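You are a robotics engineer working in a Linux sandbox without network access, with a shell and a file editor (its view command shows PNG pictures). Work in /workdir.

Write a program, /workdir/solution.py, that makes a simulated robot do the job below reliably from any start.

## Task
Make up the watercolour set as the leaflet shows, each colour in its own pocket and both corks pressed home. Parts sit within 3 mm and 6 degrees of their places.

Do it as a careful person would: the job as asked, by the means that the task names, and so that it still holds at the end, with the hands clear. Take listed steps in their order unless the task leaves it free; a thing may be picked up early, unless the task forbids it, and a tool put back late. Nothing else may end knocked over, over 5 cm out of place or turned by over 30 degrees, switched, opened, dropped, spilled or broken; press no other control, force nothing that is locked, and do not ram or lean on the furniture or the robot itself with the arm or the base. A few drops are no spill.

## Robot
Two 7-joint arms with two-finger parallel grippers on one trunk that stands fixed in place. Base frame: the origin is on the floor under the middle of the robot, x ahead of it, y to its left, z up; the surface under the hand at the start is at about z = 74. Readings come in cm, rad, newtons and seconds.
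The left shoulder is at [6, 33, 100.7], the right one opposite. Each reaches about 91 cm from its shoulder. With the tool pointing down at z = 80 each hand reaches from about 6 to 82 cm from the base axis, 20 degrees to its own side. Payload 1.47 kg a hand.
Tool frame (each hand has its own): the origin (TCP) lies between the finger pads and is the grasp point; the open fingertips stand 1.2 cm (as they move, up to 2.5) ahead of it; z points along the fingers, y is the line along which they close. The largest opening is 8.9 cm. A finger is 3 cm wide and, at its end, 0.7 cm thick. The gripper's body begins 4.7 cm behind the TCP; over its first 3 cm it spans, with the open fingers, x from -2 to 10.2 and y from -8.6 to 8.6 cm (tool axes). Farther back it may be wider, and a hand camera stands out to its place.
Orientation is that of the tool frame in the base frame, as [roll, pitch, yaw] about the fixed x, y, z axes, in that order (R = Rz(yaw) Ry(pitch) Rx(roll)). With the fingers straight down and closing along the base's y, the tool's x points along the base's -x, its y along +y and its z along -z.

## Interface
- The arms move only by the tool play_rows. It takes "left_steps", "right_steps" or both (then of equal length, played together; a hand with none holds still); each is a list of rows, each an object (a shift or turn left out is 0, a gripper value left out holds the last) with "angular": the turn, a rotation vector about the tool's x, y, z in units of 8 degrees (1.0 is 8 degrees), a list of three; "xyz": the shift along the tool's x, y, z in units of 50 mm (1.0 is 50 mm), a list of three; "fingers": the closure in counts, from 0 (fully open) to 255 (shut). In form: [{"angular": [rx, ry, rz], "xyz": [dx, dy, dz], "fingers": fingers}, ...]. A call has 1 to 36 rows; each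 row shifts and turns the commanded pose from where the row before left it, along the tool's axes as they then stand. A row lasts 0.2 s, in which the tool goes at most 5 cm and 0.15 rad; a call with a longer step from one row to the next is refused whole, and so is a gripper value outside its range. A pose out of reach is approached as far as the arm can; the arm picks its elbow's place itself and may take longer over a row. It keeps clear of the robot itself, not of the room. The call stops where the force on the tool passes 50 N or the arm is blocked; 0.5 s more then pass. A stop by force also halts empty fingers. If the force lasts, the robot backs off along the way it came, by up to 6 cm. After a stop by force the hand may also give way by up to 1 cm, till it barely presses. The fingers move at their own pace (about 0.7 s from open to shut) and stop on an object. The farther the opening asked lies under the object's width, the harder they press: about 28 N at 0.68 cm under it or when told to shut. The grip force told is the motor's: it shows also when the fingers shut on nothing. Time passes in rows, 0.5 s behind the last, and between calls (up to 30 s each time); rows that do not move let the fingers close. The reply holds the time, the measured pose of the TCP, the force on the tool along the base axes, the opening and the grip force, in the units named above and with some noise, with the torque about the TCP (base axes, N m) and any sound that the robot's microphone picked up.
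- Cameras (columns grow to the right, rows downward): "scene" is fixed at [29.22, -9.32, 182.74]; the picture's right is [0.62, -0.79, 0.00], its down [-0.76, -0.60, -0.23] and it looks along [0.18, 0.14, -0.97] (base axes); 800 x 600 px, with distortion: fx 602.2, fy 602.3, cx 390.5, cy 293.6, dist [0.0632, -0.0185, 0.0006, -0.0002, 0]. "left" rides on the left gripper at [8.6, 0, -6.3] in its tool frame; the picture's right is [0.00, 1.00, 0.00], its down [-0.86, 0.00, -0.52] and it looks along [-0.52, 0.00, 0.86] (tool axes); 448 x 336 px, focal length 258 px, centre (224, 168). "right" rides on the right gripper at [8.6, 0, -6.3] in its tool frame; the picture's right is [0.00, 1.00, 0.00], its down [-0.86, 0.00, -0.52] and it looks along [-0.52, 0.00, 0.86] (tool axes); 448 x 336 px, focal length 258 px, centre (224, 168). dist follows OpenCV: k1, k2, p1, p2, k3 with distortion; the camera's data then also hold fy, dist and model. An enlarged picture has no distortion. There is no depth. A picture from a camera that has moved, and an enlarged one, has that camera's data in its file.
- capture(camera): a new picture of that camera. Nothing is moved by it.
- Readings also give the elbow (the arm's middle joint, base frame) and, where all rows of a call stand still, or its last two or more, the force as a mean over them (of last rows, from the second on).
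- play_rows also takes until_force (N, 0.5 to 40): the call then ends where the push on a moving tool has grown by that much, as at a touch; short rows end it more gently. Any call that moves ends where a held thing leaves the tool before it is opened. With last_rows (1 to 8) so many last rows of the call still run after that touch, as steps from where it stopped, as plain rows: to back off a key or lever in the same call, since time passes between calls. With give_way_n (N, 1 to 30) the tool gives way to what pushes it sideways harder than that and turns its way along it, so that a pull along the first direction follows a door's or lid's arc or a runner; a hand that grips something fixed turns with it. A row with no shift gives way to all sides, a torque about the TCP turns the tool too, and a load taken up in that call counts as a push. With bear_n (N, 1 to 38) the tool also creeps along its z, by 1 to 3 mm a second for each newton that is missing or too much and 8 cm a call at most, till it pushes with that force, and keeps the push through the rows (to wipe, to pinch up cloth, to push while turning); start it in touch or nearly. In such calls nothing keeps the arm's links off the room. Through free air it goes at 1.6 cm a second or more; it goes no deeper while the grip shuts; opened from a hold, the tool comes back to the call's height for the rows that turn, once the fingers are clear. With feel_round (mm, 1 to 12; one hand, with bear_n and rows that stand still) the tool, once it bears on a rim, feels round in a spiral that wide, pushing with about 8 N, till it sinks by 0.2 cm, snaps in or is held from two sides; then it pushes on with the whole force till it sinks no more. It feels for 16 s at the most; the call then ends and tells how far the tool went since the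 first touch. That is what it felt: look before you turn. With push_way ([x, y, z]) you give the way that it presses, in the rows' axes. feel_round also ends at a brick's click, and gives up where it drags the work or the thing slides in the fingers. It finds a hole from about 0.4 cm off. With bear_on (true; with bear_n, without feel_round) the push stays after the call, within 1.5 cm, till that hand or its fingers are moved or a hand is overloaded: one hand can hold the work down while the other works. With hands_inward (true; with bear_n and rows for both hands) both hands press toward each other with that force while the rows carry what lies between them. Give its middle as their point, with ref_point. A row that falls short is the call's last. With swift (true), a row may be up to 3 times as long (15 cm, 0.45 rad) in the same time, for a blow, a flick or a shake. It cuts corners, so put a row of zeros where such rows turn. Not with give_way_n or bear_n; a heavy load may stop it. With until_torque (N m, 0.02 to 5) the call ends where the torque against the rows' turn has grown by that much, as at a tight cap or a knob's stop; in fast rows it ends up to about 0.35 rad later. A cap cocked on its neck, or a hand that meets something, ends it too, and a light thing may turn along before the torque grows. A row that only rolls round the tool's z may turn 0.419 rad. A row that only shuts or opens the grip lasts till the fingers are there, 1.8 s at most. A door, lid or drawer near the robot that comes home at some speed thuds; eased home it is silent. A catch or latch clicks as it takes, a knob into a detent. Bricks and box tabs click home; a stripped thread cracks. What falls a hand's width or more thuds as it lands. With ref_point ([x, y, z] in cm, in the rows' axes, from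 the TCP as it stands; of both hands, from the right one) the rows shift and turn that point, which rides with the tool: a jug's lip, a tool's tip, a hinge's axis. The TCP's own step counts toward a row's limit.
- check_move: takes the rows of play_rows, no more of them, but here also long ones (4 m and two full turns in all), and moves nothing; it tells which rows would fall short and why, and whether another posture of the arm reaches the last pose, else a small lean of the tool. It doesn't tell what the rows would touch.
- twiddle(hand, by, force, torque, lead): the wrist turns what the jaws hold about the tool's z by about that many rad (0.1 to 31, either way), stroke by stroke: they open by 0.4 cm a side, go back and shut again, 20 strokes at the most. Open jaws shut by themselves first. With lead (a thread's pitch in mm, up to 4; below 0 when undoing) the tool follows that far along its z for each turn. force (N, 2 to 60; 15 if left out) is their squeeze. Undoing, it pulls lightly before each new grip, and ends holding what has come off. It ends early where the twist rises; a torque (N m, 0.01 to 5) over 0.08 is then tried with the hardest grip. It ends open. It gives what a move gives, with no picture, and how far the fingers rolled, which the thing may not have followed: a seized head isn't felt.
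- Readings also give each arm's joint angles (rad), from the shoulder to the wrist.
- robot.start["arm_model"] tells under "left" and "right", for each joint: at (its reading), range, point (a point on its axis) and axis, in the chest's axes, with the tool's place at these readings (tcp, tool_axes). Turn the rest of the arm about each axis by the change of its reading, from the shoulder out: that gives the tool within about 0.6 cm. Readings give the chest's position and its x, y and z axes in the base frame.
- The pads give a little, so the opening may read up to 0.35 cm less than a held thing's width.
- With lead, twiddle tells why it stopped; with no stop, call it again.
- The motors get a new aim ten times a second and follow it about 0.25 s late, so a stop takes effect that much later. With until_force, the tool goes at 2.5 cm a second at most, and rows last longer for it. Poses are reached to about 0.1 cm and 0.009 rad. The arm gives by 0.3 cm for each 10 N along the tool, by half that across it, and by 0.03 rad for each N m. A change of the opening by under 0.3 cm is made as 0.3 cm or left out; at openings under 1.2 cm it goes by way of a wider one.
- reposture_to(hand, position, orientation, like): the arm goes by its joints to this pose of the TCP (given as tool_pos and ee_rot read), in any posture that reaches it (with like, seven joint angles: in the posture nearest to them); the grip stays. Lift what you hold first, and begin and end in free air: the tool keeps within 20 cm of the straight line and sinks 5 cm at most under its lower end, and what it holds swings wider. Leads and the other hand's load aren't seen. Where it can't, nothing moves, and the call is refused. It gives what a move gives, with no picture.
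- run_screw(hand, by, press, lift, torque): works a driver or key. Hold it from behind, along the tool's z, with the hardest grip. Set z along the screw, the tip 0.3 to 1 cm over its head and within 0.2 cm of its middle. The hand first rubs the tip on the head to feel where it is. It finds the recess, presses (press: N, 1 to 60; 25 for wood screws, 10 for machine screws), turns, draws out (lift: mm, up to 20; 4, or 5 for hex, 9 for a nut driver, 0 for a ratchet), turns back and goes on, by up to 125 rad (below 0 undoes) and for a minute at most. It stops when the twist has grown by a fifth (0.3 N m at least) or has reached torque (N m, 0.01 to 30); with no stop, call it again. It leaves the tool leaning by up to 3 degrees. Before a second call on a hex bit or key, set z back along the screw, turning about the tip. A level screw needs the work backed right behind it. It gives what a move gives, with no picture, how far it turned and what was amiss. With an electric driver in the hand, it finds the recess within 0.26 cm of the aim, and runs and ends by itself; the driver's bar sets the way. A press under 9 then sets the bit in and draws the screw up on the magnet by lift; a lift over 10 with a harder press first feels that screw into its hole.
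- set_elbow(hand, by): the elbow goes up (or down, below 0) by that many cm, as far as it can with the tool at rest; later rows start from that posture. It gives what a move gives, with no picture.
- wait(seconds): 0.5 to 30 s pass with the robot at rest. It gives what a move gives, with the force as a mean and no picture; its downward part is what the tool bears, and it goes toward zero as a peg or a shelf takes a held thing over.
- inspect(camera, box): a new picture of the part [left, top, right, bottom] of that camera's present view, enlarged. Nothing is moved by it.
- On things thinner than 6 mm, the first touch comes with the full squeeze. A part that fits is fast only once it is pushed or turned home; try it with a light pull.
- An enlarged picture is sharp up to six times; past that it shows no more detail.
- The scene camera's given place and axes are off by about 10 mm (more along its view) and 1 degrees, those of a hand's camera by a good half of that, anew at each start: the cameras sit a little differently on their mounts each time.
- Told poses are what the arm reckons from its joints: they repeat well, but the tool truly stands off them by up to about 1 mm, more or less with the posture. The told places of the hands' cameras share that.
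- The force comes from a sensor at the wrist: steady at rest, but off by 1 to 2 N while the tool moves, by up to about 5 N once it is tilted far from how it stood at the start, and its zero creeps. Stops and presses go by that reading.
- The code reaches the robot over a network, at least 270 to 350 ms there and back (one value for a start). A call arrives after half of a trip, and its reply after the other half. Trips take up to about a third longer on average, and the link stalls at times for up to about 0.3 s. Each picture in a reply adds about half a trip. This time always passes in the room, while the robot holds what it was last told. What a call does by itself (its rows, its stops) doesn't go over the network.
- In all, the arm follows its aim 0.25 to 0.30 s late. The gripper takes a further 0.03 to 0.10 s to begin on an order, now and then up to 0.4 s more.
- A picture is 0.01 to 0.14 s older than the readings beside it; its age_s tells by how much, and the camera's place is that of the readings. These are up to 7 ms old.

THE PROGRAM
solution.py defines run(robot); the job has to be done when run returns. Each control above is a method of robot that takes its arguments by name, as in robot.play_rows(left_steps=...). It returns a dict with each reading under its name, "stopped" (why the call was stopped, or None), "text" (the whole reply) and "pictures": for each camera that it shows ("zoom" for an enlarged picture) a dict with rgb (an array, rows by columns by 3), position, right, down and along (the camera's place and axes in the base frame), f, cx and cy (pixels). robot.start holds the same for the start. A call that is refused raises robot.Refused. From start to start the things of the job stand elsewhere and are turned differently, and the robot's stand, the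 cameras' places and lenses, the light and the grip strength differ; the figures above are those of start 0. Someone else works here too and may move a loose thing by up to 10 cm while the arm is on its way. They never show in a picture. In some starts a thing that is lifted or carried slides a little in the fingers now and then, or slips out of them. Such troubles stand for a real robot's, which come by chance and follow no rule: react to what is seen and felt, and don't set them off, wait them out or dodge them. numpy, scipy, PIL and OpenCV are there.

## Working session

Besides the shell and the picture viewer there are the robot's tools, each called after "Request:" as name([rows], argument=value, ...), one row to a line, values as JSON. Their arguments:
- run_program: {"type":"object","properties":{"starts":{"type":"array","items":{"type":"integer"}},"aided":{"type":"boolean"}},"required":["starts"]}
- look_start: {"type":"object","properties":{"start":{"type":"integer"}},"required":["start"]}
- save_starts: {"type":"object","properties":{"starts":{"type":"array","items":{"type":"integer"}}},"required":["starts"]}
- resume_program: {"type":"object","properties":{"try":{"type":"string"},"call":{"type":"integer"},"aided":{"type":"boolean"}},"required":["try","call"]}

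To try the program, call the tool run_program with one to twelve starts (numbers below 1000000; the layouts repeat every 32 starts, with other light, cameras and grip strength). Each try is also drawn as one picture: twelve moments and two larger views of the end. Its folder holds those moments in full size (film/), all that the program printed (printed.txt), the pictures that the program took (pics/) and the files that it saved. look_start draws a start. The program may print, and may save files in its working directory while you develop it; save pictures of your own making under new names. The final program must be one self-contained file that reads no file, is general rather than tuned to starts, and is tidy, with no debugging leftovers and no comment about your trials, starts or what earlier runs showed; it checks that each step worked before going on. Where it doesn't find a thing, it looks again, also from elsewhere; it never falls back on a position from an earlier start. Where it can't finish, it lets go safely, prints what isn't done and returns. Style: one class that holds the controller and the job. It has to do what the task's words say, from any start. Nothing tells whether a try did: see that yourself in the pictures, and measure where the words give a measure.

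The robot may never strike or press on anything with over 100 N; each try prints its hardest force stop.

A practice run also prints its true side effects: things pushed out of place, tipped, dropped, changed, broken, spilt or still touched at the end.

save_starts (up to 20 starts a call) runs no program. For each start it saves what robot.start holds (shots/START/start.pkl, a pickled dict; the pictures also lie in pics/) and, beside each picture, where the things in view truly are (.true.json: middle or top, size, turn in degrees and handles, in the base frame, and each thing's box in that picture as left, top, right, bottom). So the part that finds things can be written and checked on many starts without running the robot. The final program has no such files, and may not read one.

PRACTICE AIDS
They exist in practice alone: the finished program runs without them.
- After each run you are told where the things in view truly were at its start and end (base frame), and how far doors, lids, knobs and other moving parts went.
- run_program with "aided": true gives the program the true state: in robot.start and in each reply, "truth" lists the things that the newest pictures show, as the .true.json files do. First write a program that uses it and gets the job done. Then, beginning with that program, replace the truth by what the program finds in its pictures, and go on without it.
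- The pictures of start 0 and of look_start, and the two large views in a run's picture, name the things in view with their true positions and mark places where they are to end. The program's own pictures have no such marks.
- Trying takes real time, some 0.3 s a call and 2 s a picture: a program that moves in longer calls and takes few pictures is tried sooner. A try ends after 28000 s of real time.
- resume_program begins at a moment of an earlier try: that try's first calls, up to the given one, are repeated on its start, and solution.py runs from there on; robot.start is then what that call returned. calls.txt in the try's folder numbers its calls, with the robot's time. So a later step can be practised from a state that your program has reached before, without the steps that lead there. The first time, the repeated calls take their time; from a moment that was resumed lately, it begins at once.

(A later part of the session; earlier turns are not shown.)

```bash
cd /workdir && cat src/80_job.py
```

```text
    # ------------------------------------------------------------------ keeping track

    def observe(self, view, centre, reach):
        """Corrects what is known of the loose things by a picture. Gives the names that it shows."""
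        seen, unmoved = set(), list(self.loose.values())
        sightings = sorted(self.scan(view, centre, reach), key=lambda s: -s["merit"])
        for sighting in sorted(sightings, key=lambda s: all(self.gap(s["pose"], pose) > 1.5 for pose in unmoved)):
            pose = self.level(sighting["pose"])
            if self.shown(view, self.apply(pose, self.top_edges(LOOKS[sighting["label"]][0])[:, :3])).mean() < 0.8:
                continue
            gaps = {name: self.gap(pose, known) for name, known in self.loose.items()}
            fitting = [name for name in (*PARTS, "holder") if self.label(name) == sighting["label"]
                       and name not in (*seen, *self.placed, *self.astray, self.held and self.held[0])]
            name = min(fitting, key=lambda n: gaps.get(n, 11.0), default=None)
            rivals = [other for other, gap in gaps.items() if other != name and gap < 2.5]
            clear = sighting["score"] > (0.55 if name == "holder" else 0.7) and seen.isdisjoint(rivals)
            if name and (gaps.get(name, 9) < 1.5 or (clear and gaps.get(name, 0) < 12)):
                self.loose = {other: known for other, known in self.loose.items() if other not in rivals}
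                self.loose[name] = pose
                seen.add(name)
        return seen

    def hand_for(self, place):
        """The hand that is best placed to look at a spot; while one has a load, that one."""
        if self.held:
            return self.hand
        return min(SIDE, key=lambda h: np.linalg.norm(place[:2] - self.shoulder(h)[:2]) + 10 * (h != self.hand))

    def view_stances(self, hand, place, distance, turns):
        """For each turn from the arm's own direction the safe stance for a picture of a spot with the least tilt."""
        chosen = []
        for turn in turns:
            stances = np.array([self.view_stance(place, distance, self.outward(hand, place) + turn, tilt)
                                for tilt in np.radians(np.arange(0 if distance < 30 else 18, 67, 6))])
            safe = (self.spare_reach(hand, stances) > 1.5) & (self.clearance(stances, 8.9) > 2.5)
            chosen += list(stances[safe & (self.strain(hand, stances) < 0.03)][:1])
        return chosen

    def pictures_from(self, hand, stances):
        for stance in stances:
            self.use(hand, stance)
            if self.travel(hand, stance, opening=None if self.held else 8.9):
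                yield self.look(hand)

    def sweep(self, near):
        """Pictures round a place (if there is one), and then of all the table."""
        spots = [] if near is None else [(*near[:2], turn) for turn in (0.0, 0.9, -0.9)]
        grid = [(x, y, 0.0) for y in (45, 15, -15, -45) for x in (45, 70)]
        for x, y, turn in spots + (grid[::-1] if self.hand == "right" else grid):
            place = np.array([x, y, TABLE])
            hand = self.hand_for(place)
            yield from self.pictures_from(hand, self.view_stances(hand, place, 34, [turn]))

    def look_round(self, place):
        """Close pictures of a spot from all round; where the arm's reach is too short, from the near side."""
        hand = self.hand_for(place)
        for turns in ((-1.7, -0.6, 0.6, 1.7), (-0.9, -0.45, 0, 0.45, 0.9)):
            stances = max((self.view_stances(hand, place, distance, turns) for distance in (21, 25, 29)), key=len)
            if len(stances) > 2:
                break
        return list(self.pictures_from(hand, stances))

    def search(self, name):
        """Looks for a thing that stands on the table, but not where it did. Tells whether it is found."""
        last = self.loose.pop(name, None)
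        views = self.sweep(None if last is None else last[:3, 3])
        if any(name in self.observe(view, self.aim_point(view), 26) for view in views):
            return True
        if name in PARTS:
            self.astray[name] = (self.block if last is None else last)[:3, 3]
        return False

    def examine(self, name, place):
        """The pose of a part that lies near this place in any way, or None if it isn't there."""
        kind, views = self.kind(name), self.look_round(place)
        if len(views) < 2:
            return None
        homes = [(self.seat(name), POCKET_DEPTH[kind])]
        if kind == "brush" and "holder" in self.loose:
            homes.append((self.loose["holder"] @ self.pose(0.6 * UP), POCKET_DEPTH[kind]))
        for home, sunk in homes:
            if np.linalg.norm(home[:2, 3] - place[:2]) < 3 and self.right_way_round(kind, views, home) > -0.2:
                if np.mean([self.stands_at(view, kind, home, sunk) for view in views]) > 0.55:
                    return home
        merit, pose = self.fit_fallen(name, views, place)
        coloured = np.mean([self.has_colour(name, view, pose) for view in views]) >= 0.5
        return pose if coloured and merit > {"jar": 0.42, "cork": 0.45}.get(kind, 0.5) else None

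    def find_astray(self, name):
        """Looks for a part that may lie anyhow. Gives its pose, or None."""
        near, tried = self.astray[name], []
        homes = [self.seat(name)] + [self.loose["holder"]] * (name == "brush" and "holder" in self.loose)

        def places():
            yield from (home[:3, 3] for home in homes if np.linalg.norm(home[:2, 3] - near[:2]) < 2)
            doubtful = []
            for count, view in enumerate(self.sweep(near)):
                doubtful += self.spot_fallen(name, view, self.aim_point(view), 22)
                doubtful.sort(key=lambda item: 0.006 * np.linalg.norm((item[1] - near)[:2]) - item[0])
                while doubtful and doubtful[0][0] > (0.55 if count < 2 else 0.45):
                    yield doubtful.pop(0)[1]

        for place in places():
            if len(tried) < 10 and all(np.linalg.norm(place[:2] - other[:2]) > 1.5 for other in tried):
                tried.append(place)
                pose = self.examine(name, place)
                if pose is not None:
                    return pose
        return None

    def masked(self, view, without=()):
        """The picture without what the load and the things that stand about cover."""
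        view = dict(view, free=view["free"].copy())
        for kind, pose in self.bodies((*without, "block", "socket")):
            self.hide(view, self.apply(pose, self.hull(kind)))
        if self.held:
            self.hide(view, self.apply(view["tool"] @ self.held[1], self.hull(self.kind(self.held[0]))))
        return view

    def locate_block(self, view):
        """Fits the block to a close picture. Tells whether it is still where it was."""
        edges, freedom = self.top_edges("block"), (0.3, 0.3, 0.1, 0.004, 0.004, 0.01)
        wanted = (edges[:, 1] > -6.9) | (abs(edges[:, 0]) > 9.5)     # not over the maker's label
        for name in self.placed:
            wanted &= self.body_distance(edges[:, :3], self.kind(name), self.pose(PARTS[name][1])) > 0.2
        edges = edges[wanted]
        outward = np.c_[edges[:, 4], -edges[:, 3]]
        toward = (np.linalg.inv(self.block) @ self.camera(view))[:2, 3] - edges[:, :2]
        far_wall = ((outward * toward).sum(1) < 0) & (abs(edges[:, :2]) < (14.5, 6.5)).all(1)
        edges[far_wall, :2] -= 0.05 * outward[far_wall]     # there the foot of the chamfer shows most
        view = self.masked(view)
        fits = [self.refine(view, self.level(self.block), edges, freedom, spans) for spans in ((3, 2), (7, 4, 3, 2))]
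        pose, share, _ = max(fits, key=lambda fit: fit[1])
        if share > 0.55:
            self.block = pose
        return share > 0.55

    def search_block(self):
        """Looks for the block round where it was. Tells whether it is found."""
        for view in itertools.islice(self.sweep(self.block[:3, 3]), 3):
            for sighting in self.sight(view, "block", self.block[:2, 3], 14)[:1]:
                self.block = self.level(sighting["pose"])
                return True
        return False

    def locate_holder(self, view):
        """Corrects the holder's place by a close picture of its top, its foot and its hole."""
        pose, (half_x, half_y, _, top) = self.loose["holder"], BODY["holder"]
        camera = (np.linalg.inv(pose) @ self.camera(view))[:3, 3]
        edges = self.facing(np.vstack([self.rectangle(half_x, half_y, 0), self.ring(0.68, top, count=96)]), camera)
        slides = np.array(list(itertools.product(*[np.linspace(-0.9, 0.9, 37)] * 2, [0])))
        fields = self.with_fields(view, pose[:3, 3])["fine"]
        scores = self.agreement(view, fields, pose, np.vstack([self.top_edges("holder"), edges]), slides)
        self.loose["holder"] = self.pose(slides[scores.argmax()]) @ pose

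    def locate_load(self, hand, sunk=0.0):
        """Measures how the load sits in the fingers, with its foot hidden so far. Tells whether that worked."""
        name, inside = self.held
        around = self.hull(self.kind(name))[:, None] + 0.5 * np.vstack([np.eye(3), -np.eye(3)])
        view = self.look(hand, at=self.apply(self.told_pose(hand) @ inside, around.reshape(-1, 3)))
        return self.fit_load(view, sunk)

    def fit_load(self, view, sunk):
        """Fits the load to a picture of it, trying all the ways in which it can have slid."""
        name, inside = self.held
        kind, tool = self.kind(name), view["tool"]
        view = dict(view, free=np.ones_like(view["free"]))
        edges = self.load_edges(kind, (np.linalg.inv(tool @ inside) @ self.camera(view))[:3, 3])
        edges = edges[edges[:, 2] >= sunk]
        coarse, fine = (np.dstack(self.edge_fields(view["image"], blur, 0.03)) for blur in (1.5, 0.5))

        def score(fields, guess, slides):
            agreement = self.agreement(view, fields, tool @ guess, edges, slides @ tool[:3, :3].T)
            slid = np.linalg.norm((guess - inside)[:3, 3] + slides, axis=1)
            return agreement - 0.04 * slid - 0.5 * np.linalg.norm((guess - inside)[:3, 2])

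        sight = (inside - MOUNT)[:3, 3] * (1, 0, 1) / np.linalg.norm((inside - MOUNT)[:3, 3])
        steps = itertools.product(np.arange(-1.2, 1.21, 0.04), np.arange(-0.12, 0.13, 0.04), np.arange(-1.0, 1.21, 0.2))
        slides = np.array(list(steps)) @ [np.cross(sight, (0, 1, 0)), (0, 1, 0), sight]
        pitch = 0.002 if kind == "cork" else 0.01
        freedom = (0.2, 0.2, 0.2, *((pitch, 0.004) if abs(inside[1, 0]) > 0.7 else (0.004, pitch)),
                   0.01 if kind == "pan" else 0.001)
        pads, fits = self.pose(self.fingertip(self.opening(view["hand"])) * UP), []
        for turn in np.radians([0] if kind == "cork" else np.arange(-12, 13, 3)):
            guess = pads @ self.pose(turn=(0, turn, 0)) @ np.linalg.inv(pads) @ inside
            scores = score(coarse, guess, slides)
            for _ in range(2 if turn else 6):
                slide = slides[scores.argmax()]
                scores[np.linalg.norm(slides - slide, axis=1) < 0.07] = -1
                pose, share, _ = self.refine(view, tool @ self.pose(slide) @ guess, edges, freedom, (4, 3, 2))
                fit = np.linalg.inv(tool) @ pose
                colours = 0.3 * self.ferrule_fits(view, pose) if kind == "brush" else 0.0
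                fits.append((score(fine, fit, np.zeros((1, 3)))[0] + share + colours, share, fit))
        _, share, fit = max(fits, key=lambda item: item[0])
        trusted = share > (0.5 if kind == "brush" else 0.6)
        if trusted:
            self.held = name, fit
        return trusted

    def ferrule_fits(self, view, pose):
        """From -1 to 1, how plainly the held brush's brass lies between its handle and its hair at this pose."""
        def green(*heights):
            pixels = self.project(view, self.apply(pose, [(0.57, 0, z) for z in heights]))
            return np.log(self.sample(view["image"], pixels)[:, 1] + 8).mean()

        return np.clip((green(8.3, 8.8, 9.3) - green(7.4, 7.7, 9.9, 10.2)) / 0.4, -1, 1)

    def stands_at(self, view, kind, pose, sunk=0.0):
        """Whether a picture shows a part of this kind upright at this pose, with its foot hidden so far."""
        camera = (np.linalg.inv(pose) @ self.camera(view))[:3, 3]
        if kind == "brush":
            edges = self.outline(kind, camera)
            edges = edges[(edges[:, 2] > POCKET_DEPTH[kind]) & self.shown(view, self.apply(pose, edges[:, :3]))]
            slides = np.array(list(itertools.product(*[np.linspace(-0.36, 0.36, 13)] * 2, [0])))
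            fields = self.with_fields(view, pose[:3, 3])["fine"]
            return len(edges) > 12 and self.agreement(view, fields, pose, edges, slides).max() > 0.42
        if kind == "cork":      # an open jar's rim has much the same edges
            hue, saturation, _ = self.tint(self.colour(view, pose, self.ring(0.9, BODY[kind][3])))
            if saturation < 0.2 or abs(hue - LOOKS[kind][1]) > 35:
                return False
        edges, guesses = self.load_edges(kind, camera), [pose]
        if sunk and kind in ("jar", "dish"):        # they may be cocked on the pocket's rim
            turns = self.ring(0.32 / BODY[kind][0], 0.0, count=8)[:, :3]
            guesses += [pose @ self.pose(0.32 * UP, turn) for turn in turns]
        freedom = (0.3, 0.3, 0.001, 0.001, 0.001, 0.05 if kind == "pan" else 0.001)
        fits = [self.refine(view, guess, edges[edges[:, 2] >= sunk], freedom, (4, 3, 2))[:2] for guess in guesses]
        fit, share = fits[0]
        return share > max(0.42, *(other - 0.08 for _, other in fits)) and self.gap(fit, pose) < 0.25

    def is_seated(self, view, name):
        return self.stands_at(view, self.kind(name), self.seat(name), POCKET_DEPTH[self.kind(name)])

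    def unseat(self, name):
        self.placed.remove(name)
        self.astray[name] = self.seat(name)[:3, 3]

    # ------------------------------------------------------------------ the job

    def holding(self, hand):
        """Whether the load is still in the fingers; if not, it is astray somewhere below them."""
        name, inside = self.held
        width = 2 * BODY[self.kind(name)][0 if abs(inside[1, 0]) > 0.7 else 1]
        if abs(self.opening(hand) - width + 0.05) < 0.35:
            return True
        self.held = None
        self.astray[name] = self.middle(self.kind(name), self.told_pose(hand) @ inside)
        self.grip(hand, width + 0.8)
        return False

    def take(self, name, hand, stance, inside, width):
        """Comes down to this stance, grips the part and lifts it. Tells whether it is in the hand."""
        rise = np.r_[RISE[self.kind(name)] * UP, 0, 0]
        self.misses[name] += 1
        self.move(hand, stance + rise * 0.8)
        if self.move(hand, stance, step=0.5, until_force=5):
            self.grip(hand, width - 0.8)
            self.held = name, inside
            self.loose.pop(name, None)
< truncated lines 260-269 >
...bove and takes it. Tells whether it is in the hand."""
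        hand, grasp, kind = plan["hand"], plan["grasp"], self.kind(name)
        expected, sought = self.standing(name), "holder" if name == "brush" else name
        above = self.grasp_stance(expected, grasp, plan["heading"]) + np.r_[RISE[kind] * UP, 0, 0]
        target = self.seat(name) if plan["goal"] is None else plan["goal"]
        self.use(hand, above, self.grasp_stance(target, grasp, plan["put_heading"]))
        if not self.travel(hand, above, grasp["width"] + plan["play"]):
            return False
        view = self.look(hand)
        seen = self.observe(view, expected[:2, 3], 9.0)
        if name == "brush" and sought in self.loose:
            self.locate_holder(view)
        pose = self.standing(name)
        if sought not in seen and not (sought in self.loose and self.stands_at(view, kind, pose)):
            self.search(sought)
            return False
        cost, heading = self.best_heading(hand, name, pose, grasp, plan["play"], (name,), plan["heading"])
        if cost == np.inf or self.gap(pose, expected) > 1.5:
            return False
        stance = self.grasp_stance(pose, grasp, heading)
        turn = self.wrap(heading - self.yaw(pose), np.pi / 2 if kind == "pan" else 4 * np.pi)
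        inside = np.linalg.inv(self.tool_pose(stance)) @ pose @ self.pose(turn=turn * UP)
        inside[1, 3] = 0
        return self.take(name, hand, stance, inside, grasp["width"])

    def carry_stance(self, place, heading):
        """The stance at which the load stands upright with its foot at this place."""
        inside = self.held[1]
        tilt = np.arctan2(inside[0, 2], -inside[2, 2])
        return np.r_[place - self.apply(self.tool_pose((0, 0, 0, heading, tilt)), inside[:3, 3]), heading, tilt]

    def foot_height(self, hand):
        """How high the load's foot is over the table."""
        return (self.told_pose(hand) @ self.held[1])[2, 3] - TABLE

    def let_go(self, hand, play):
        """Opens the fingers by play and lifts them clear of what they held. Gives its pose."""
        name, inside = self.held
        pose, self.held = self.told_pose(hand) @ inside, None
        self.grip(hand, self.opening(hand) + 0.1 + play)
        self.shift(hand, RISE[self.kind(name)] * UP, step=1.5)
        return pose

    def set_down(self, name, hand, stance, play=0.8):
        """Lets the load down till it meets something near this stance, and leaves it there. Gives its pose."""
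        self.travel(hand, stance + np.r_[(POCKET_DEPTH[self.kind(name)] + 2) * UP, 0, 0])
        if self.holding(hand):
            self.touch_down(hand, self.stance[hand][2] - stance[2] + 1.5, 4)
            if self.holding(hand):
                return self.let_go(hand, play)
        return None

    def park(self, name, hand, goal, heading):
        """Stands the load on the table at this pose."""
        pose = self.set_down(name, hand, self.carry_stance(goal[:3, 3], heading))
        if pose is not None and pose[2, 3] < TABLE + 0.4 and name != "brush":
            self.loose[name] = self.level(pose)
        elif pose is not None:
            self.astray[name] = pose[:3, 3]

    def put_aside(self, name, plan):
        """Stands the load on the nearest free spot that the hand reaches; the brush goes back into its holder."""
        hand, grasp = plan["hand"], plan["grasp"]
        goals = [self.upright(*spot, self.outward(hand, spot) - (grasp["turn"] or 0))
                 for spot in self.free_spots(name, self.stance[hand], 40)]
        if name == "brush" and "holder" in self.loose:
            goals.insert(0, self.standing(name))
        for goal in goals:
            cost, heading = self.best_heading(hand, name, goal, grasp, 0.8, (name,))
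            if cost < np.inf:
                return self.park(name, hand, goal, heading)
        return self.park(name, hand, self.level(self.told_pose(hand) @ self.held[1]), self.stance[hand][3])

    def bearing_point(self, hand):
        """Presses the load lightly on what it has met. Gives where it bears, from the middle of its foot."""
        wrenches = []
        for drop in (-0.15, 0.45):
            self.play(hand, [self.tool_pose(self.stance[hand] - np.r_[drop * UP, 0, 0])] * 3, give=1.0)
            wrenches.append([self.readings[hand + "_contact_force"], self.readings[hand + "_moment"]])
        force, moment = np.subtract(*wrenches[::-1])
        moment = 100 * moment - np.cross(self.command[hand][:3, :3] @ self.held[1][:3, 3], force)
        return np.cross(UP, moment) / max(force[2], 3.0)

    def lean_of_load(self, hand):
        """Which way the top of a load in a pocket leans; the length tells by how much."""
        held = self.held
        self.locate_load(hand, POCKET_DEPTH[self.kind(held[0])])
        pose, self.held = self.told_pose(hand) @ self.held[1], held
        return pose[:3, 2] * (1, 1, 0)

    def lower_in(self, name, plan):
        """Lowers the load into its seat, easing it off any edge that it meets; else lifts it out again.

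        Tells whether it got down level. If an edge has tipped it in the fingers, the plan's aim is moved away from it.
        """
        hand, kind, floor = plan["hand"], self.kind(name), PARTS[name][1][2]
        for _ in range(5):
            self.touch_down(hand, self.foot_height(hand) - floor + 1.5, 12)
            short = self.foot_height(hand) - floor
            if not self.holding(hand) or short > POCKET_DEPTH[kind] + 0.4:
                break
            if kind in ("pan", "jar", "dish") and np.linalg.norm(lean := self.lean_of_load(hand)) > 0.09:
                plan["aside"] = plan.get("aside", 0) + 0.1 * lean / np.linalg.norm(lean)
                break
            if short < {"cork": 0.45, "brush": 0.7}.get(kind, 0.3):
                return True
            bearing = self.bearing_point(hand)
            self.shift(hand, 0.25 * UP)
            self.shift(hand, -(0.16 if kind == "brush" else 0.1) * bearing / max(np.linalg.norm(bearing), 0.3))
        self.shift(hand, (POCKET_DEPTH[kind] + 2) * UP, step=1.0)
        return False

    def line_up(self, name, plan):
        """Carries the load to just over its seat, lined up by the camera. Tells whether it is there."""
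        hand, kind, heading = plan["hand"], self.kind(name), plan["put_heading"]
        depth = POCKET_DEPTH[kind]
        arrived = self.travel(hand, self.carry_stance(self.seat(name)[:3, 3] + (depth + 2.5) * UP, heading))
        end_on = self.stance[hand][4] > 1.0     # the camera looks along the load and can't measure it
        if not (self.holding(hand) and arrived and (end_on or self.locate_load(hand))):
            return False
        view = self.look(hand)
        if not self.locate_block(view):
            before = self.block
            if self.search_block() and self.holding(hand):
                plan["put_heading"] += self.wrap(self.yaw(self.block) - self.yaw(before)) * (kind == "pan")
            return False
        if kind == "pan":
            heading += self.wrap(self.yaw(self.block) - self.yaw(view["tool"] @ self.held[1]), np.pi)
        place = self.seat(name)[:3, 3] + (depth + 0.4) * UP + plan.get("aside", 0)
        for way, drift in ((heading, 0.04), (self.outward(hand, place), 0.12)):     # a load drifts as it goes down
            place -= drift * np.array([np.cos(way), np.sin(way), 0])
        arrived = self.move(hand, self.carry_stance(place, heading), step=1.0)
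        return self.holding(hand) and arrived

    def insert(self, name, plan):
        """Puts the load into its seat and checks it there; if it won't go in, it is stood on the table."""
        hand, kind = plan["hand"], self.kind(name)
        for _ in range(3):
            if self.line_up(name, plan) and self.lower_in(name, plan):
                self.let_go(hand, 2.0 if kind == "brush" else 0.6)
                self.placed.add(name)
                pressed = kind != "cork" or self.press_home(name, hand)
                view = self.look(hand)
                self.locate_block(view)
                if not (pressed and self.is_seated(view, name)):
                    self.unseat(name)
            if not (self.held and self.holding(hand)):
                return
        self.put_aside(name, plan)

    def press_home(self, name, hand):
        """Presses a cork down with the shut fingers. Tells whether it went all the way."""
        seat, options = self.level(self.block) @ self.pose(PARTS[name][1]), []
        for tilt in np.radians(np.arange(0, 37, 6)):
            grasp = {"turn": None, "tilt": tilt, "height": BODY["cork"][3], "ahead": 1.3 * (tilt > 0), "width": 0.0}
            cost, heading = self.best_heading(hand, name, seat, grasp, 0.0, (name,), self.stance[hand][3])
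            options.append((cost + 30 * tilt ** 2, tuple(self.grasp_stance(seat, grasp, heading))))
        stance, back = np.array(min(options)[1]), self.stance[hand]
        self.move(hand, stance + np.r_[3 * UP, 0, 0], opening=0.0, step=1.0)
        for _ in range(3):
            self.move(hand, stance + np.r_[0.7 * UP, 0, 0], step=1.0)
            self.touch_down(hand, 3.5, 35)
            short = self.told_pose(hand)[2, 3] - stance[2]
            if short < 0.3:
                break
        self.shift(hand, 3 * UP, step=1.0)
        self.move(hand, back, opening=5.0, step=1.0)
        return short < 0.3

    def drag(self, name, pose):
        """Draws a part that can't be gripped where it is toward more room. Tells whether that was done."""
        plan, lift = self.plan_drag(name, pose), np.r_[4 * UP, 0, 0]
        if plan is not None:
            hand, stance, shift = plan
            self.use(hand, stance)
            if self.travel(hand, stance + lift, 0.0) and self.move(hand, stance + lift / 4, step=1.0):
                if self.touch_down(hand, 2.0, 2.5):
                    self.shift(hand, shift, step=0.4, until_force=15)
                self.shift(hand, lift[:3], step=1.0)
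                self.loose.pop(name, None)
                self.misses[name], self.astray[name] = 0, self.middle(self.kind(name), pose) + shift
                return True
        if name not in self.loose:
            self.lying[name] = pose
        return False

    def retrieve(self, name):
        """Finds a part that is astray and gets it one move nearer to standing. Tells whether there is hope."""
        self.lying.pop(name, None)
        kind, pose = self.kind(name), self.find_astray(name)
        if pose is None:
            return False
        self.astray[name] = self.middle(kind, pose)
        upright = pose[2, 2] > 0.99
        if upright and np.linalg.norm((pose - self.seat(name))[:3, 3]) < 0.2:
            if kind != "cork" or self.press_home(name, self.hand):
                del self.astray[name]
                self.placed.add(name)
            return True
        if upright and pose[2, 3] < TABLE + (0.9 if kind == "brush" else 0.3):
            del self.astray[name]
            if kind != "brush":
                self.loose[name] = self.level(pose)
            return True
        plan = (kind == "brush" and self.plan_raising(name, pose)) or self.plan_turn(name, pose)
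        if plan is None or self.misses[name] > 1:
            return self.drag(name, pose)
        hand, stance, goal = plan["hand"], plan["stance"], plan["goal"]
        end = self.grasp_stance(self.seat(name), plan["grasp"], plan["put_heading"]) if goal is None else goal
        self.use(hand, stance, end)
        self.lying[name] = pose
        arrived = self.travel(hand, stance + np.r_[RISE[kind] * UP, 0, 0], plan["width"] + plan["play"])
        del self.lying[name]
        if arrived and self.take(name, hand, stance, plan["inside"], plan["width"]):
            if goal is None:
                self.insert(name, plan)
            elif (pose := self.set_down(name, hand, goal, 2.0)) is not None:
                self.astray[name] = self.middle(kind, pose)
        return True

    def transfer(self, name, plan):
        """Takes a standing part to its seat or to the plan's goal. Each try counts against the hand in later plans."""
        self.tries[name, plan["hand"]] += 1
        if self.pick(name, plan):
            if plan["goal"] is None:
                self.insert(name, plan)
            else:
                self.park(name, plan["hand"], plan["goal"], plan["put_heading"])

    def bring(self, name):
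        """Takes one part to its seat, by as many moves and tries as that needs."""
        for _ in range(14):
            if name in self.placed:
                return
            if name in self.astray:
                if not self.retrieve(name):
                    return
            elif self.standing(name) is None:
                if not self.search("holder" if name == "brush" else name) and name == "brush":
                    return
            elif (plan := self.plan(name)) is None or self.misses[name] > 2:
                if name == "brush" or not self.drag(name, self.standing(name)):
                    return
            else:
                self.transfer(name, plan)

    def give_up_load(self):
        """Lets down what the hand still holds, right where it is, and lets go of it."""
        if self.held and self.holding(self.hand):
            self.touch_down(self.hand, self.foot_height(self.hand) + 1.5, 4)
            self.let_go(self.hand, 1.0)

    def review(self):
        """Looks the set over. A part that isn't seen in its seat counts as astray; a cork vouches for its jar."""
        doubtful = self.placed - {jar for cork, jar in CORKED.items() if cork in self.placed}
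        for turn, x in itertools.product((0.0, 0.9, -0.9), (8.0, -6.0)):
            place = self.apply(self.block, (x, 0, BODY["block"][3]))
            hand = self.hand_for(place)
            for view in self.pictures_from(hand, self.view_stances(hand, place, 25, [turn]) if doubtful else ()):
                self.locate_block(view)
                doubtful = {name for name in doubtful if not self.is_seated(view, name)}
        for name in doubtful:
            self.unseat(name)

    def assemble(self):
        """Goes through the leaflet's steps that are still open."""
        for name in PARTS:
            if name not in CORKED or CORKED[name] in self.placed:
                try:
                    self.bring(name)
                except self.robot.Refused as refusal:
                    print(f"A move with the {name} was refused: {refusal}")
                self.give_up_load()

    def run(self):
        try:
            for hand in SIDE:
                self.get_ready(hand)
            if self.survey():
                self.assemble()
                self.review()
                self.assemble()
            self.use(None)
        except self.robot.Refused as refusal:
            print(f"A move was refused: {refusal}")
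        missing = [name for name in PARTS if name not in self.placed]
        print("Not done: " + ", ".join(missing) if missing else "The set is made up.")
```

```bash
cd /workdir && tail -40 runs/038_start422/out.txt | cut -c1-200; ls runs/038_start422; cat runs/038_start422/printed.txt | tail; grep -vE "play_rows|capture" runs/038_start416/out.txt | sed -n '1,400p' | grep -E "search|pick|place|survey|is_seated" | cut -c1-150 | head -70
```

```text
[217 443s]   observe (first cork <61.98 -33.68 74.00 y-5.6 t0.0> ) (holder <54.90 -36.78 74.00 y82.1 t0.0> )
[221 451s]   take first cork True 3.20
[221 451s] pick first cork True 3.20 (first cork <-0.00 0.00 3.55 y0.0 t0.0>)
[223 454s]   locate_load True [-0.07  0.02  3.55] (1.00 -0.00 -0.00) <43.95 -10.56 82.25 y30.9 t0.1> 
[224 454s]   locate_block True <50.65 -11.30 73.95 y139.9 t0.1> 
[226 461s]   lower_in first cork True 0.09
[233 474s]   press_home first cork True
[234 474s]   locate_block True <50.63 -11.28 73.95 y139.8 t0.0> 
[234 474s] insert first cork True 
[234 474s] plan second cork {cost:0.00 hand:right grasp:{turn:None tilt:0.00 height:1.10 ahead:0.00 width:3.24} play:1.40 heading:-0.24 put_heading:0.67 goal:None}
[236 478s]   observe (second cork <44.13 -42.15 74.00 y-2.5 t0.0> )
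[240 486s]   take second cork True 3.17
[240 486s] pick second cork True 3.17 (second cork <0.00 0.00 3.55 y-0.0 t0.0>)
[242 490s]   locate_load True [-0.08  0.02  3.55] (1.00 0.00 0.00) <39.30 -6.61 82.26 y38.4 t0.4> 
[243 490s]   locate_block True <50.62 -11.31 73.91 y139.7 t0.1> 
[245 496s]   lower_in second cork True 0.11
[252 510s]   press_home second cork True
[253 510s]   locate_block True <50.62 -11.29 73.92 y139.7 t0.0> 
[253 510s] insert second cork True 
[253 510s] plan dish {cost:0.21 hand:right grasp:{turn:None tilt:0.00 height:0.95 ahead:0.00 width:5.20} play:1.40 heading:-0.52 put_heading:0.07 goal:None}
[255 514s]   observe (dish <41.56 -53.21 74.00 y-0.1 t0.0> )
[259 522s]   take dish True 5.15
[259 522s] pick dish True 5.15 (dish <-0.00 0.00 3.18 y0.0 t0.0>)
[261 527s]   locate_load True [-0.1   0.02  3.22] (1.00 0.00 0.01) <47.88 -4.34 79.04 y4.3 t0.5> 
[262 527s]   locate_block True <50.66 -11.32 73.97 y139.8 t0.2> 
[265 534s]     lean_of_load [ 0.53 -0.21  0.  ] 
[265 534s]   lower_in dish True -0.04
[268 538s]   locate_block True <50.61 -11.26 73.95 y139.9 t0.0> 
[268 538s] insert dish True 
[268 538s] plan brush {cost:0.00 hand:right grasp:{turn:None tilt:0.00 height:6.40 ahead:0.00 width:1.20} play:1.40 heading:-0.08 put_heading:0.71 goal:None}
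[270 542s]   observe (holder <54.90 -36.75 74.00 y82.5 t0.0> )
[274 550s]   take brush True 1.20
[274 550s] pick brush True 1.20 (brush <0.00 0.00 8.89 y0.0 t0.0>)
[276 555s]   locate_load True [-0.18  0.03  9.04] (1.00 0.00 -0.01) <43.22 -0.59 80.59 y41.1 t0.5> 
[277 555s]   locate_block True <50.69 -11.27 73.97 y139.9 t0.0> 
[279 564s]   lower_in brush True -0.09
[282 568s]   locate_block True <50.68 -11.30 73.98 y139.8 t0.0> 
[282 568s] insert brush True 
[284 571s] locate_block True <50.61 -11.26 73.90 y139.7 t0.1> 
[285 576s] cpu 45.70
calls.txt
film
film.png
log.pkl
out.txt
pics
printed.txt
solution.py
The set is made up.
[63 149s]   search grey jar False
[63 149s] survey
[72 172s] pick yellow pan True 2.60 (yellow pan <0.00 0.00 3.44 y-90.0 t0.0>)
[87 201s] pick orange pan True 3.59 (orange pan <0.00 0.00 3.38 y-180.0 t0.0>)
[102 230s] pick red pan True 3.59 (red pan <0.00 0.00 3.38 y0.0 t0.0>)
[117 258s] pick pink pan True 3.59 (pink pan <0.00 0.00 3.38 y-180.0 t0.0>)
[132 287s] pick purple pan True 3.59 (purple pan <-0.32 0.00 3.50 y-180.0 t6.0>)
[147 314s] pick blue pan True 3.59 (blue pan <-0.00 0.00 3.38 y-180.0 t0.0>)
[162 340s] pick green pan True 3.59 (green pan <-0.00 0.00 3.38 y-180.0 t0.0>)
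[177 370s] pick black pan True 3.59 (black pan <0.00 0.00 3.38 y0.0 t0.0>)
[192 399s] pick teal jar True 3.80 (teal jar <0.00 0.00 4.01 y0.0 t0.0>)
[288 649s] pick grey jar True 3.69 (grey jar <0.00 0.00 4.01 y0.0 t0.0>)
[303 676s] pick first cork True 3.17 (first cork <0.00 0.00 3.55 y-0.0 t0.0>)
[322 710s] pick second cork True 3.20 (second cork <0.00 0.00 3.55 y-0.0 t0.0>)
[341 747s] pick dish True 5.15 (dish <-0.00 0.00 3.18 y-0.0 t0.0>)
[356 776s] pick brush True 1.20 (brush <0.00 0.00 8.89 y-0.0 t0.0>)
[366 796s] is_seated orange pan False
[366 796s] is_seated yellow pan False
```

```bash
cd /workdir && grep -nE "^\[(5[0-9]|6[0-9]|20[0-9]|2[1-8][0-9]) " runs/038_start416/out.txt | cut -c1-210 | head -80
```

```text
6:[50 120s]     observe (blue pan <35.70 0.07 74.00 y97.4 t0.0> ) (pink pan <54.90 38.15 74.00 y128.7 t0.0> ) (green pan <57.19 15.41 74.00 y107.1 t0.0> ) (red pan <48.44 22.66 74.00 y0.5 t0.0> ) (purple pan <3
7:[52 123s]     observe (orange pan <68.57 20.53 74.00 y91.0 t0.0> ) (first cork <68.64 -9.82 74.00 y-7.1 t0.0> ) (teal jar <64.07 1.06 74.00 y0.0 t0.0> ) (green pan <57.20 15.38 74.00 y107.8 t0.0> ) (red pan <
8:[55 133s]     get_ready left (-1.84 0.47 1.82 1.75 -0.46 1.52 0.04)
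9:[57 136s]     observe (blue pan <35.70 0.22 74.00 y96.5 t0.0> ) (second cork <36.65 -9.57 74.00 y-8.3 t0.0> ) (holder <56.04 -30.84 74.00 y17.3 t0.0> )
10:[59 140s]     observe (first cork <68.60 -9.80 74.00 y-7.1 t0.0> ) (teal jar <64.02 1.14 74.00 y-8.8 t0.0> ) (yellow pan <69.08 8.54 74.00 y83.7 t0.0> )
11:[61 145s]     observe (dish <42.17 -45.94 74.00 y-1.8 t0.0> ) (holder <56.03 -30.91 74.00 y17.3 t0.0> )
12:[63 149s]     observe
13:[63 149s]   search grey jar False
14:[63 149s] cpu 28.28
15:[63 149s] block <50.76 -6.39 74.00 y99.9 t0.0> 
16:[63 149s] leaflet <77.75 6.50 74.00 y-9.0 t0.0> 
17:[63 149s] left [-0.05  0.15  0.37] [ 0.47 -0.03 -0.67] [188.85 161.77 126.25]
18:[63 149s] right [-0.03 -0.33 -0.13] [ 0.38 -0.87  0.51] [179.47 133.61  96.53]
19:[63 149s] yellow pan <69.08 8.54 74.00 y83.7 t0.0> 
20:[63 149s] orange pan <68.57 20.53 74.00 y91.0 t0.0> 
21:[63 149s] red pan <48.35 22.69 74.00 y-1.2 t0.0> 
22:[63 149s] pink pan <54.90 38.15 74.00 y128.7 t0.0> 
23:[63 149s] purple pan <37.45 21.27 74.00 y140.0 t0.0> 
24:[63 149s] blue pan <35.70 0.22 74.00 y96.5 t0.0> 
25:[63 149s] green pan <57.20 15.38 74.00 y107.8 t0.0> 
26:[63 149s] black pan <63.86 34.37 74.00 y80.7 t0.0> 
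27:[63 149s] teal jar <64.02 1.14 74.00 y-8.8 t0.0> 
28:[63 149s] grey jar None 
29:[63 149s] first cork <68.60 -9.80 74.00 y-7.1 t0.0> 
30:[63 149s] second cork <36.65 -9.57 74.00 y-8.3 t0.0> 
31:[63 149s] dish <42.17 -45.94 74.00 y-1.8 t0.0> 
32:[63 149s] brush None 
33:[63 149s] holder <56.03 -30.91 74.00 y17.3 t0.0> 
34:[63 149s] survey
35:[63 149s] plan yellow pan {cost:1.09 hand:left grasp:{turn:1.57 tilt:0.00 height:0.95 ahead:0.00 width:2.60} play:1.40 heading:-0.11 put_heading:0.17 goal:None}
36:[66 157s]   get_ready right (-1.83 0.47 1.82 1.75 -0.46 1.52 0.04)
37:[68 162s]   observe (yellow pan <69.23 8.32 74.00 y85.2 t0.0> )
124:[201 413s]   locate_block True <50.74 -6.58 73.88 y99.9 t0.0> 
125:[201 413s] insert teal jar True 
126:[215 451s]     fit_fallen grey jar 0.22 [53.96 -4.99 79.18] [ 0. -0. -1.]
127:[215 451s]   examine grey jar [54.17 -6.28 78.5 ] None 
128:[223 474s]     fit_fallen grey jar 0.13 [30.08  1.22 76.  ] [ 0.  0. -1.]
129:[223 474s]   examine grey jar [30.62 -0.57 75.9 ] None 
130:[231 496s]     fit_fallen grey jar 0.17 [30.41  4.52 76.  ] [ 0.  0. -1.]
131:[231 496s]   examine grey jar [31.37  3.18 75.9 ] None 
132:[240 517s]     fit_fallen grey jar 0.33 [ 56.08 -17.08  77.28] [-0.22  0.98  0.  ]
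133:[240 517s]   examine grey jar [ 55.25 -16.99  78.5 ] None 
134:[243 530s]   get_ready right (-1.84 0.47 1.82 1.75 -0.45 1.52 0.03)
135:[257 566s]     fit_fallen grey jar 0.11 [28.79  9.04 76.  ] [ 0.  0. -1.]
136:[257 566s]   examine grey jar [30.49  8.54 75.9 ] None 
137:[270 601s]     fit_fallen grey jar 0.16 [30.2  -8.49 76.  ] [ 0.  0. -1.]
138:[270 601s]   examine grey jar [30.7  -8.16 75.9 ] None 
139:[282 634s]     fit_fallen grey jar 0.65 [ 40.24 -31.25  76.  ] [0. 0. 1.]
140:[282 634s]   examine grey jar [ 40.12 -31.29  76.  ] ([ 40.24 -31.25  76.  ] [0. 0. 1.]) 
141:[282 634s] retrieve grey jar True 89.97
142:[282 634s] plan grey jar {cost:0.02 hand:right grasp:{turn:None tilt:0.00 height:1.60 ahead:0.00 width:3.80} play:1.40 heading:0.05 put_heading:1.02 goal:None}
143:[284 641s]   observe (grey jar <40.16 -31.22 74.00 y-0.0 t0.0> )
144:[288 649s]   take grey jar True 3.69
145:[288 649s] pick grey jar True 3.69 (grey jar <0.00 0.00 4.01 y0.0 t0.0>)
```

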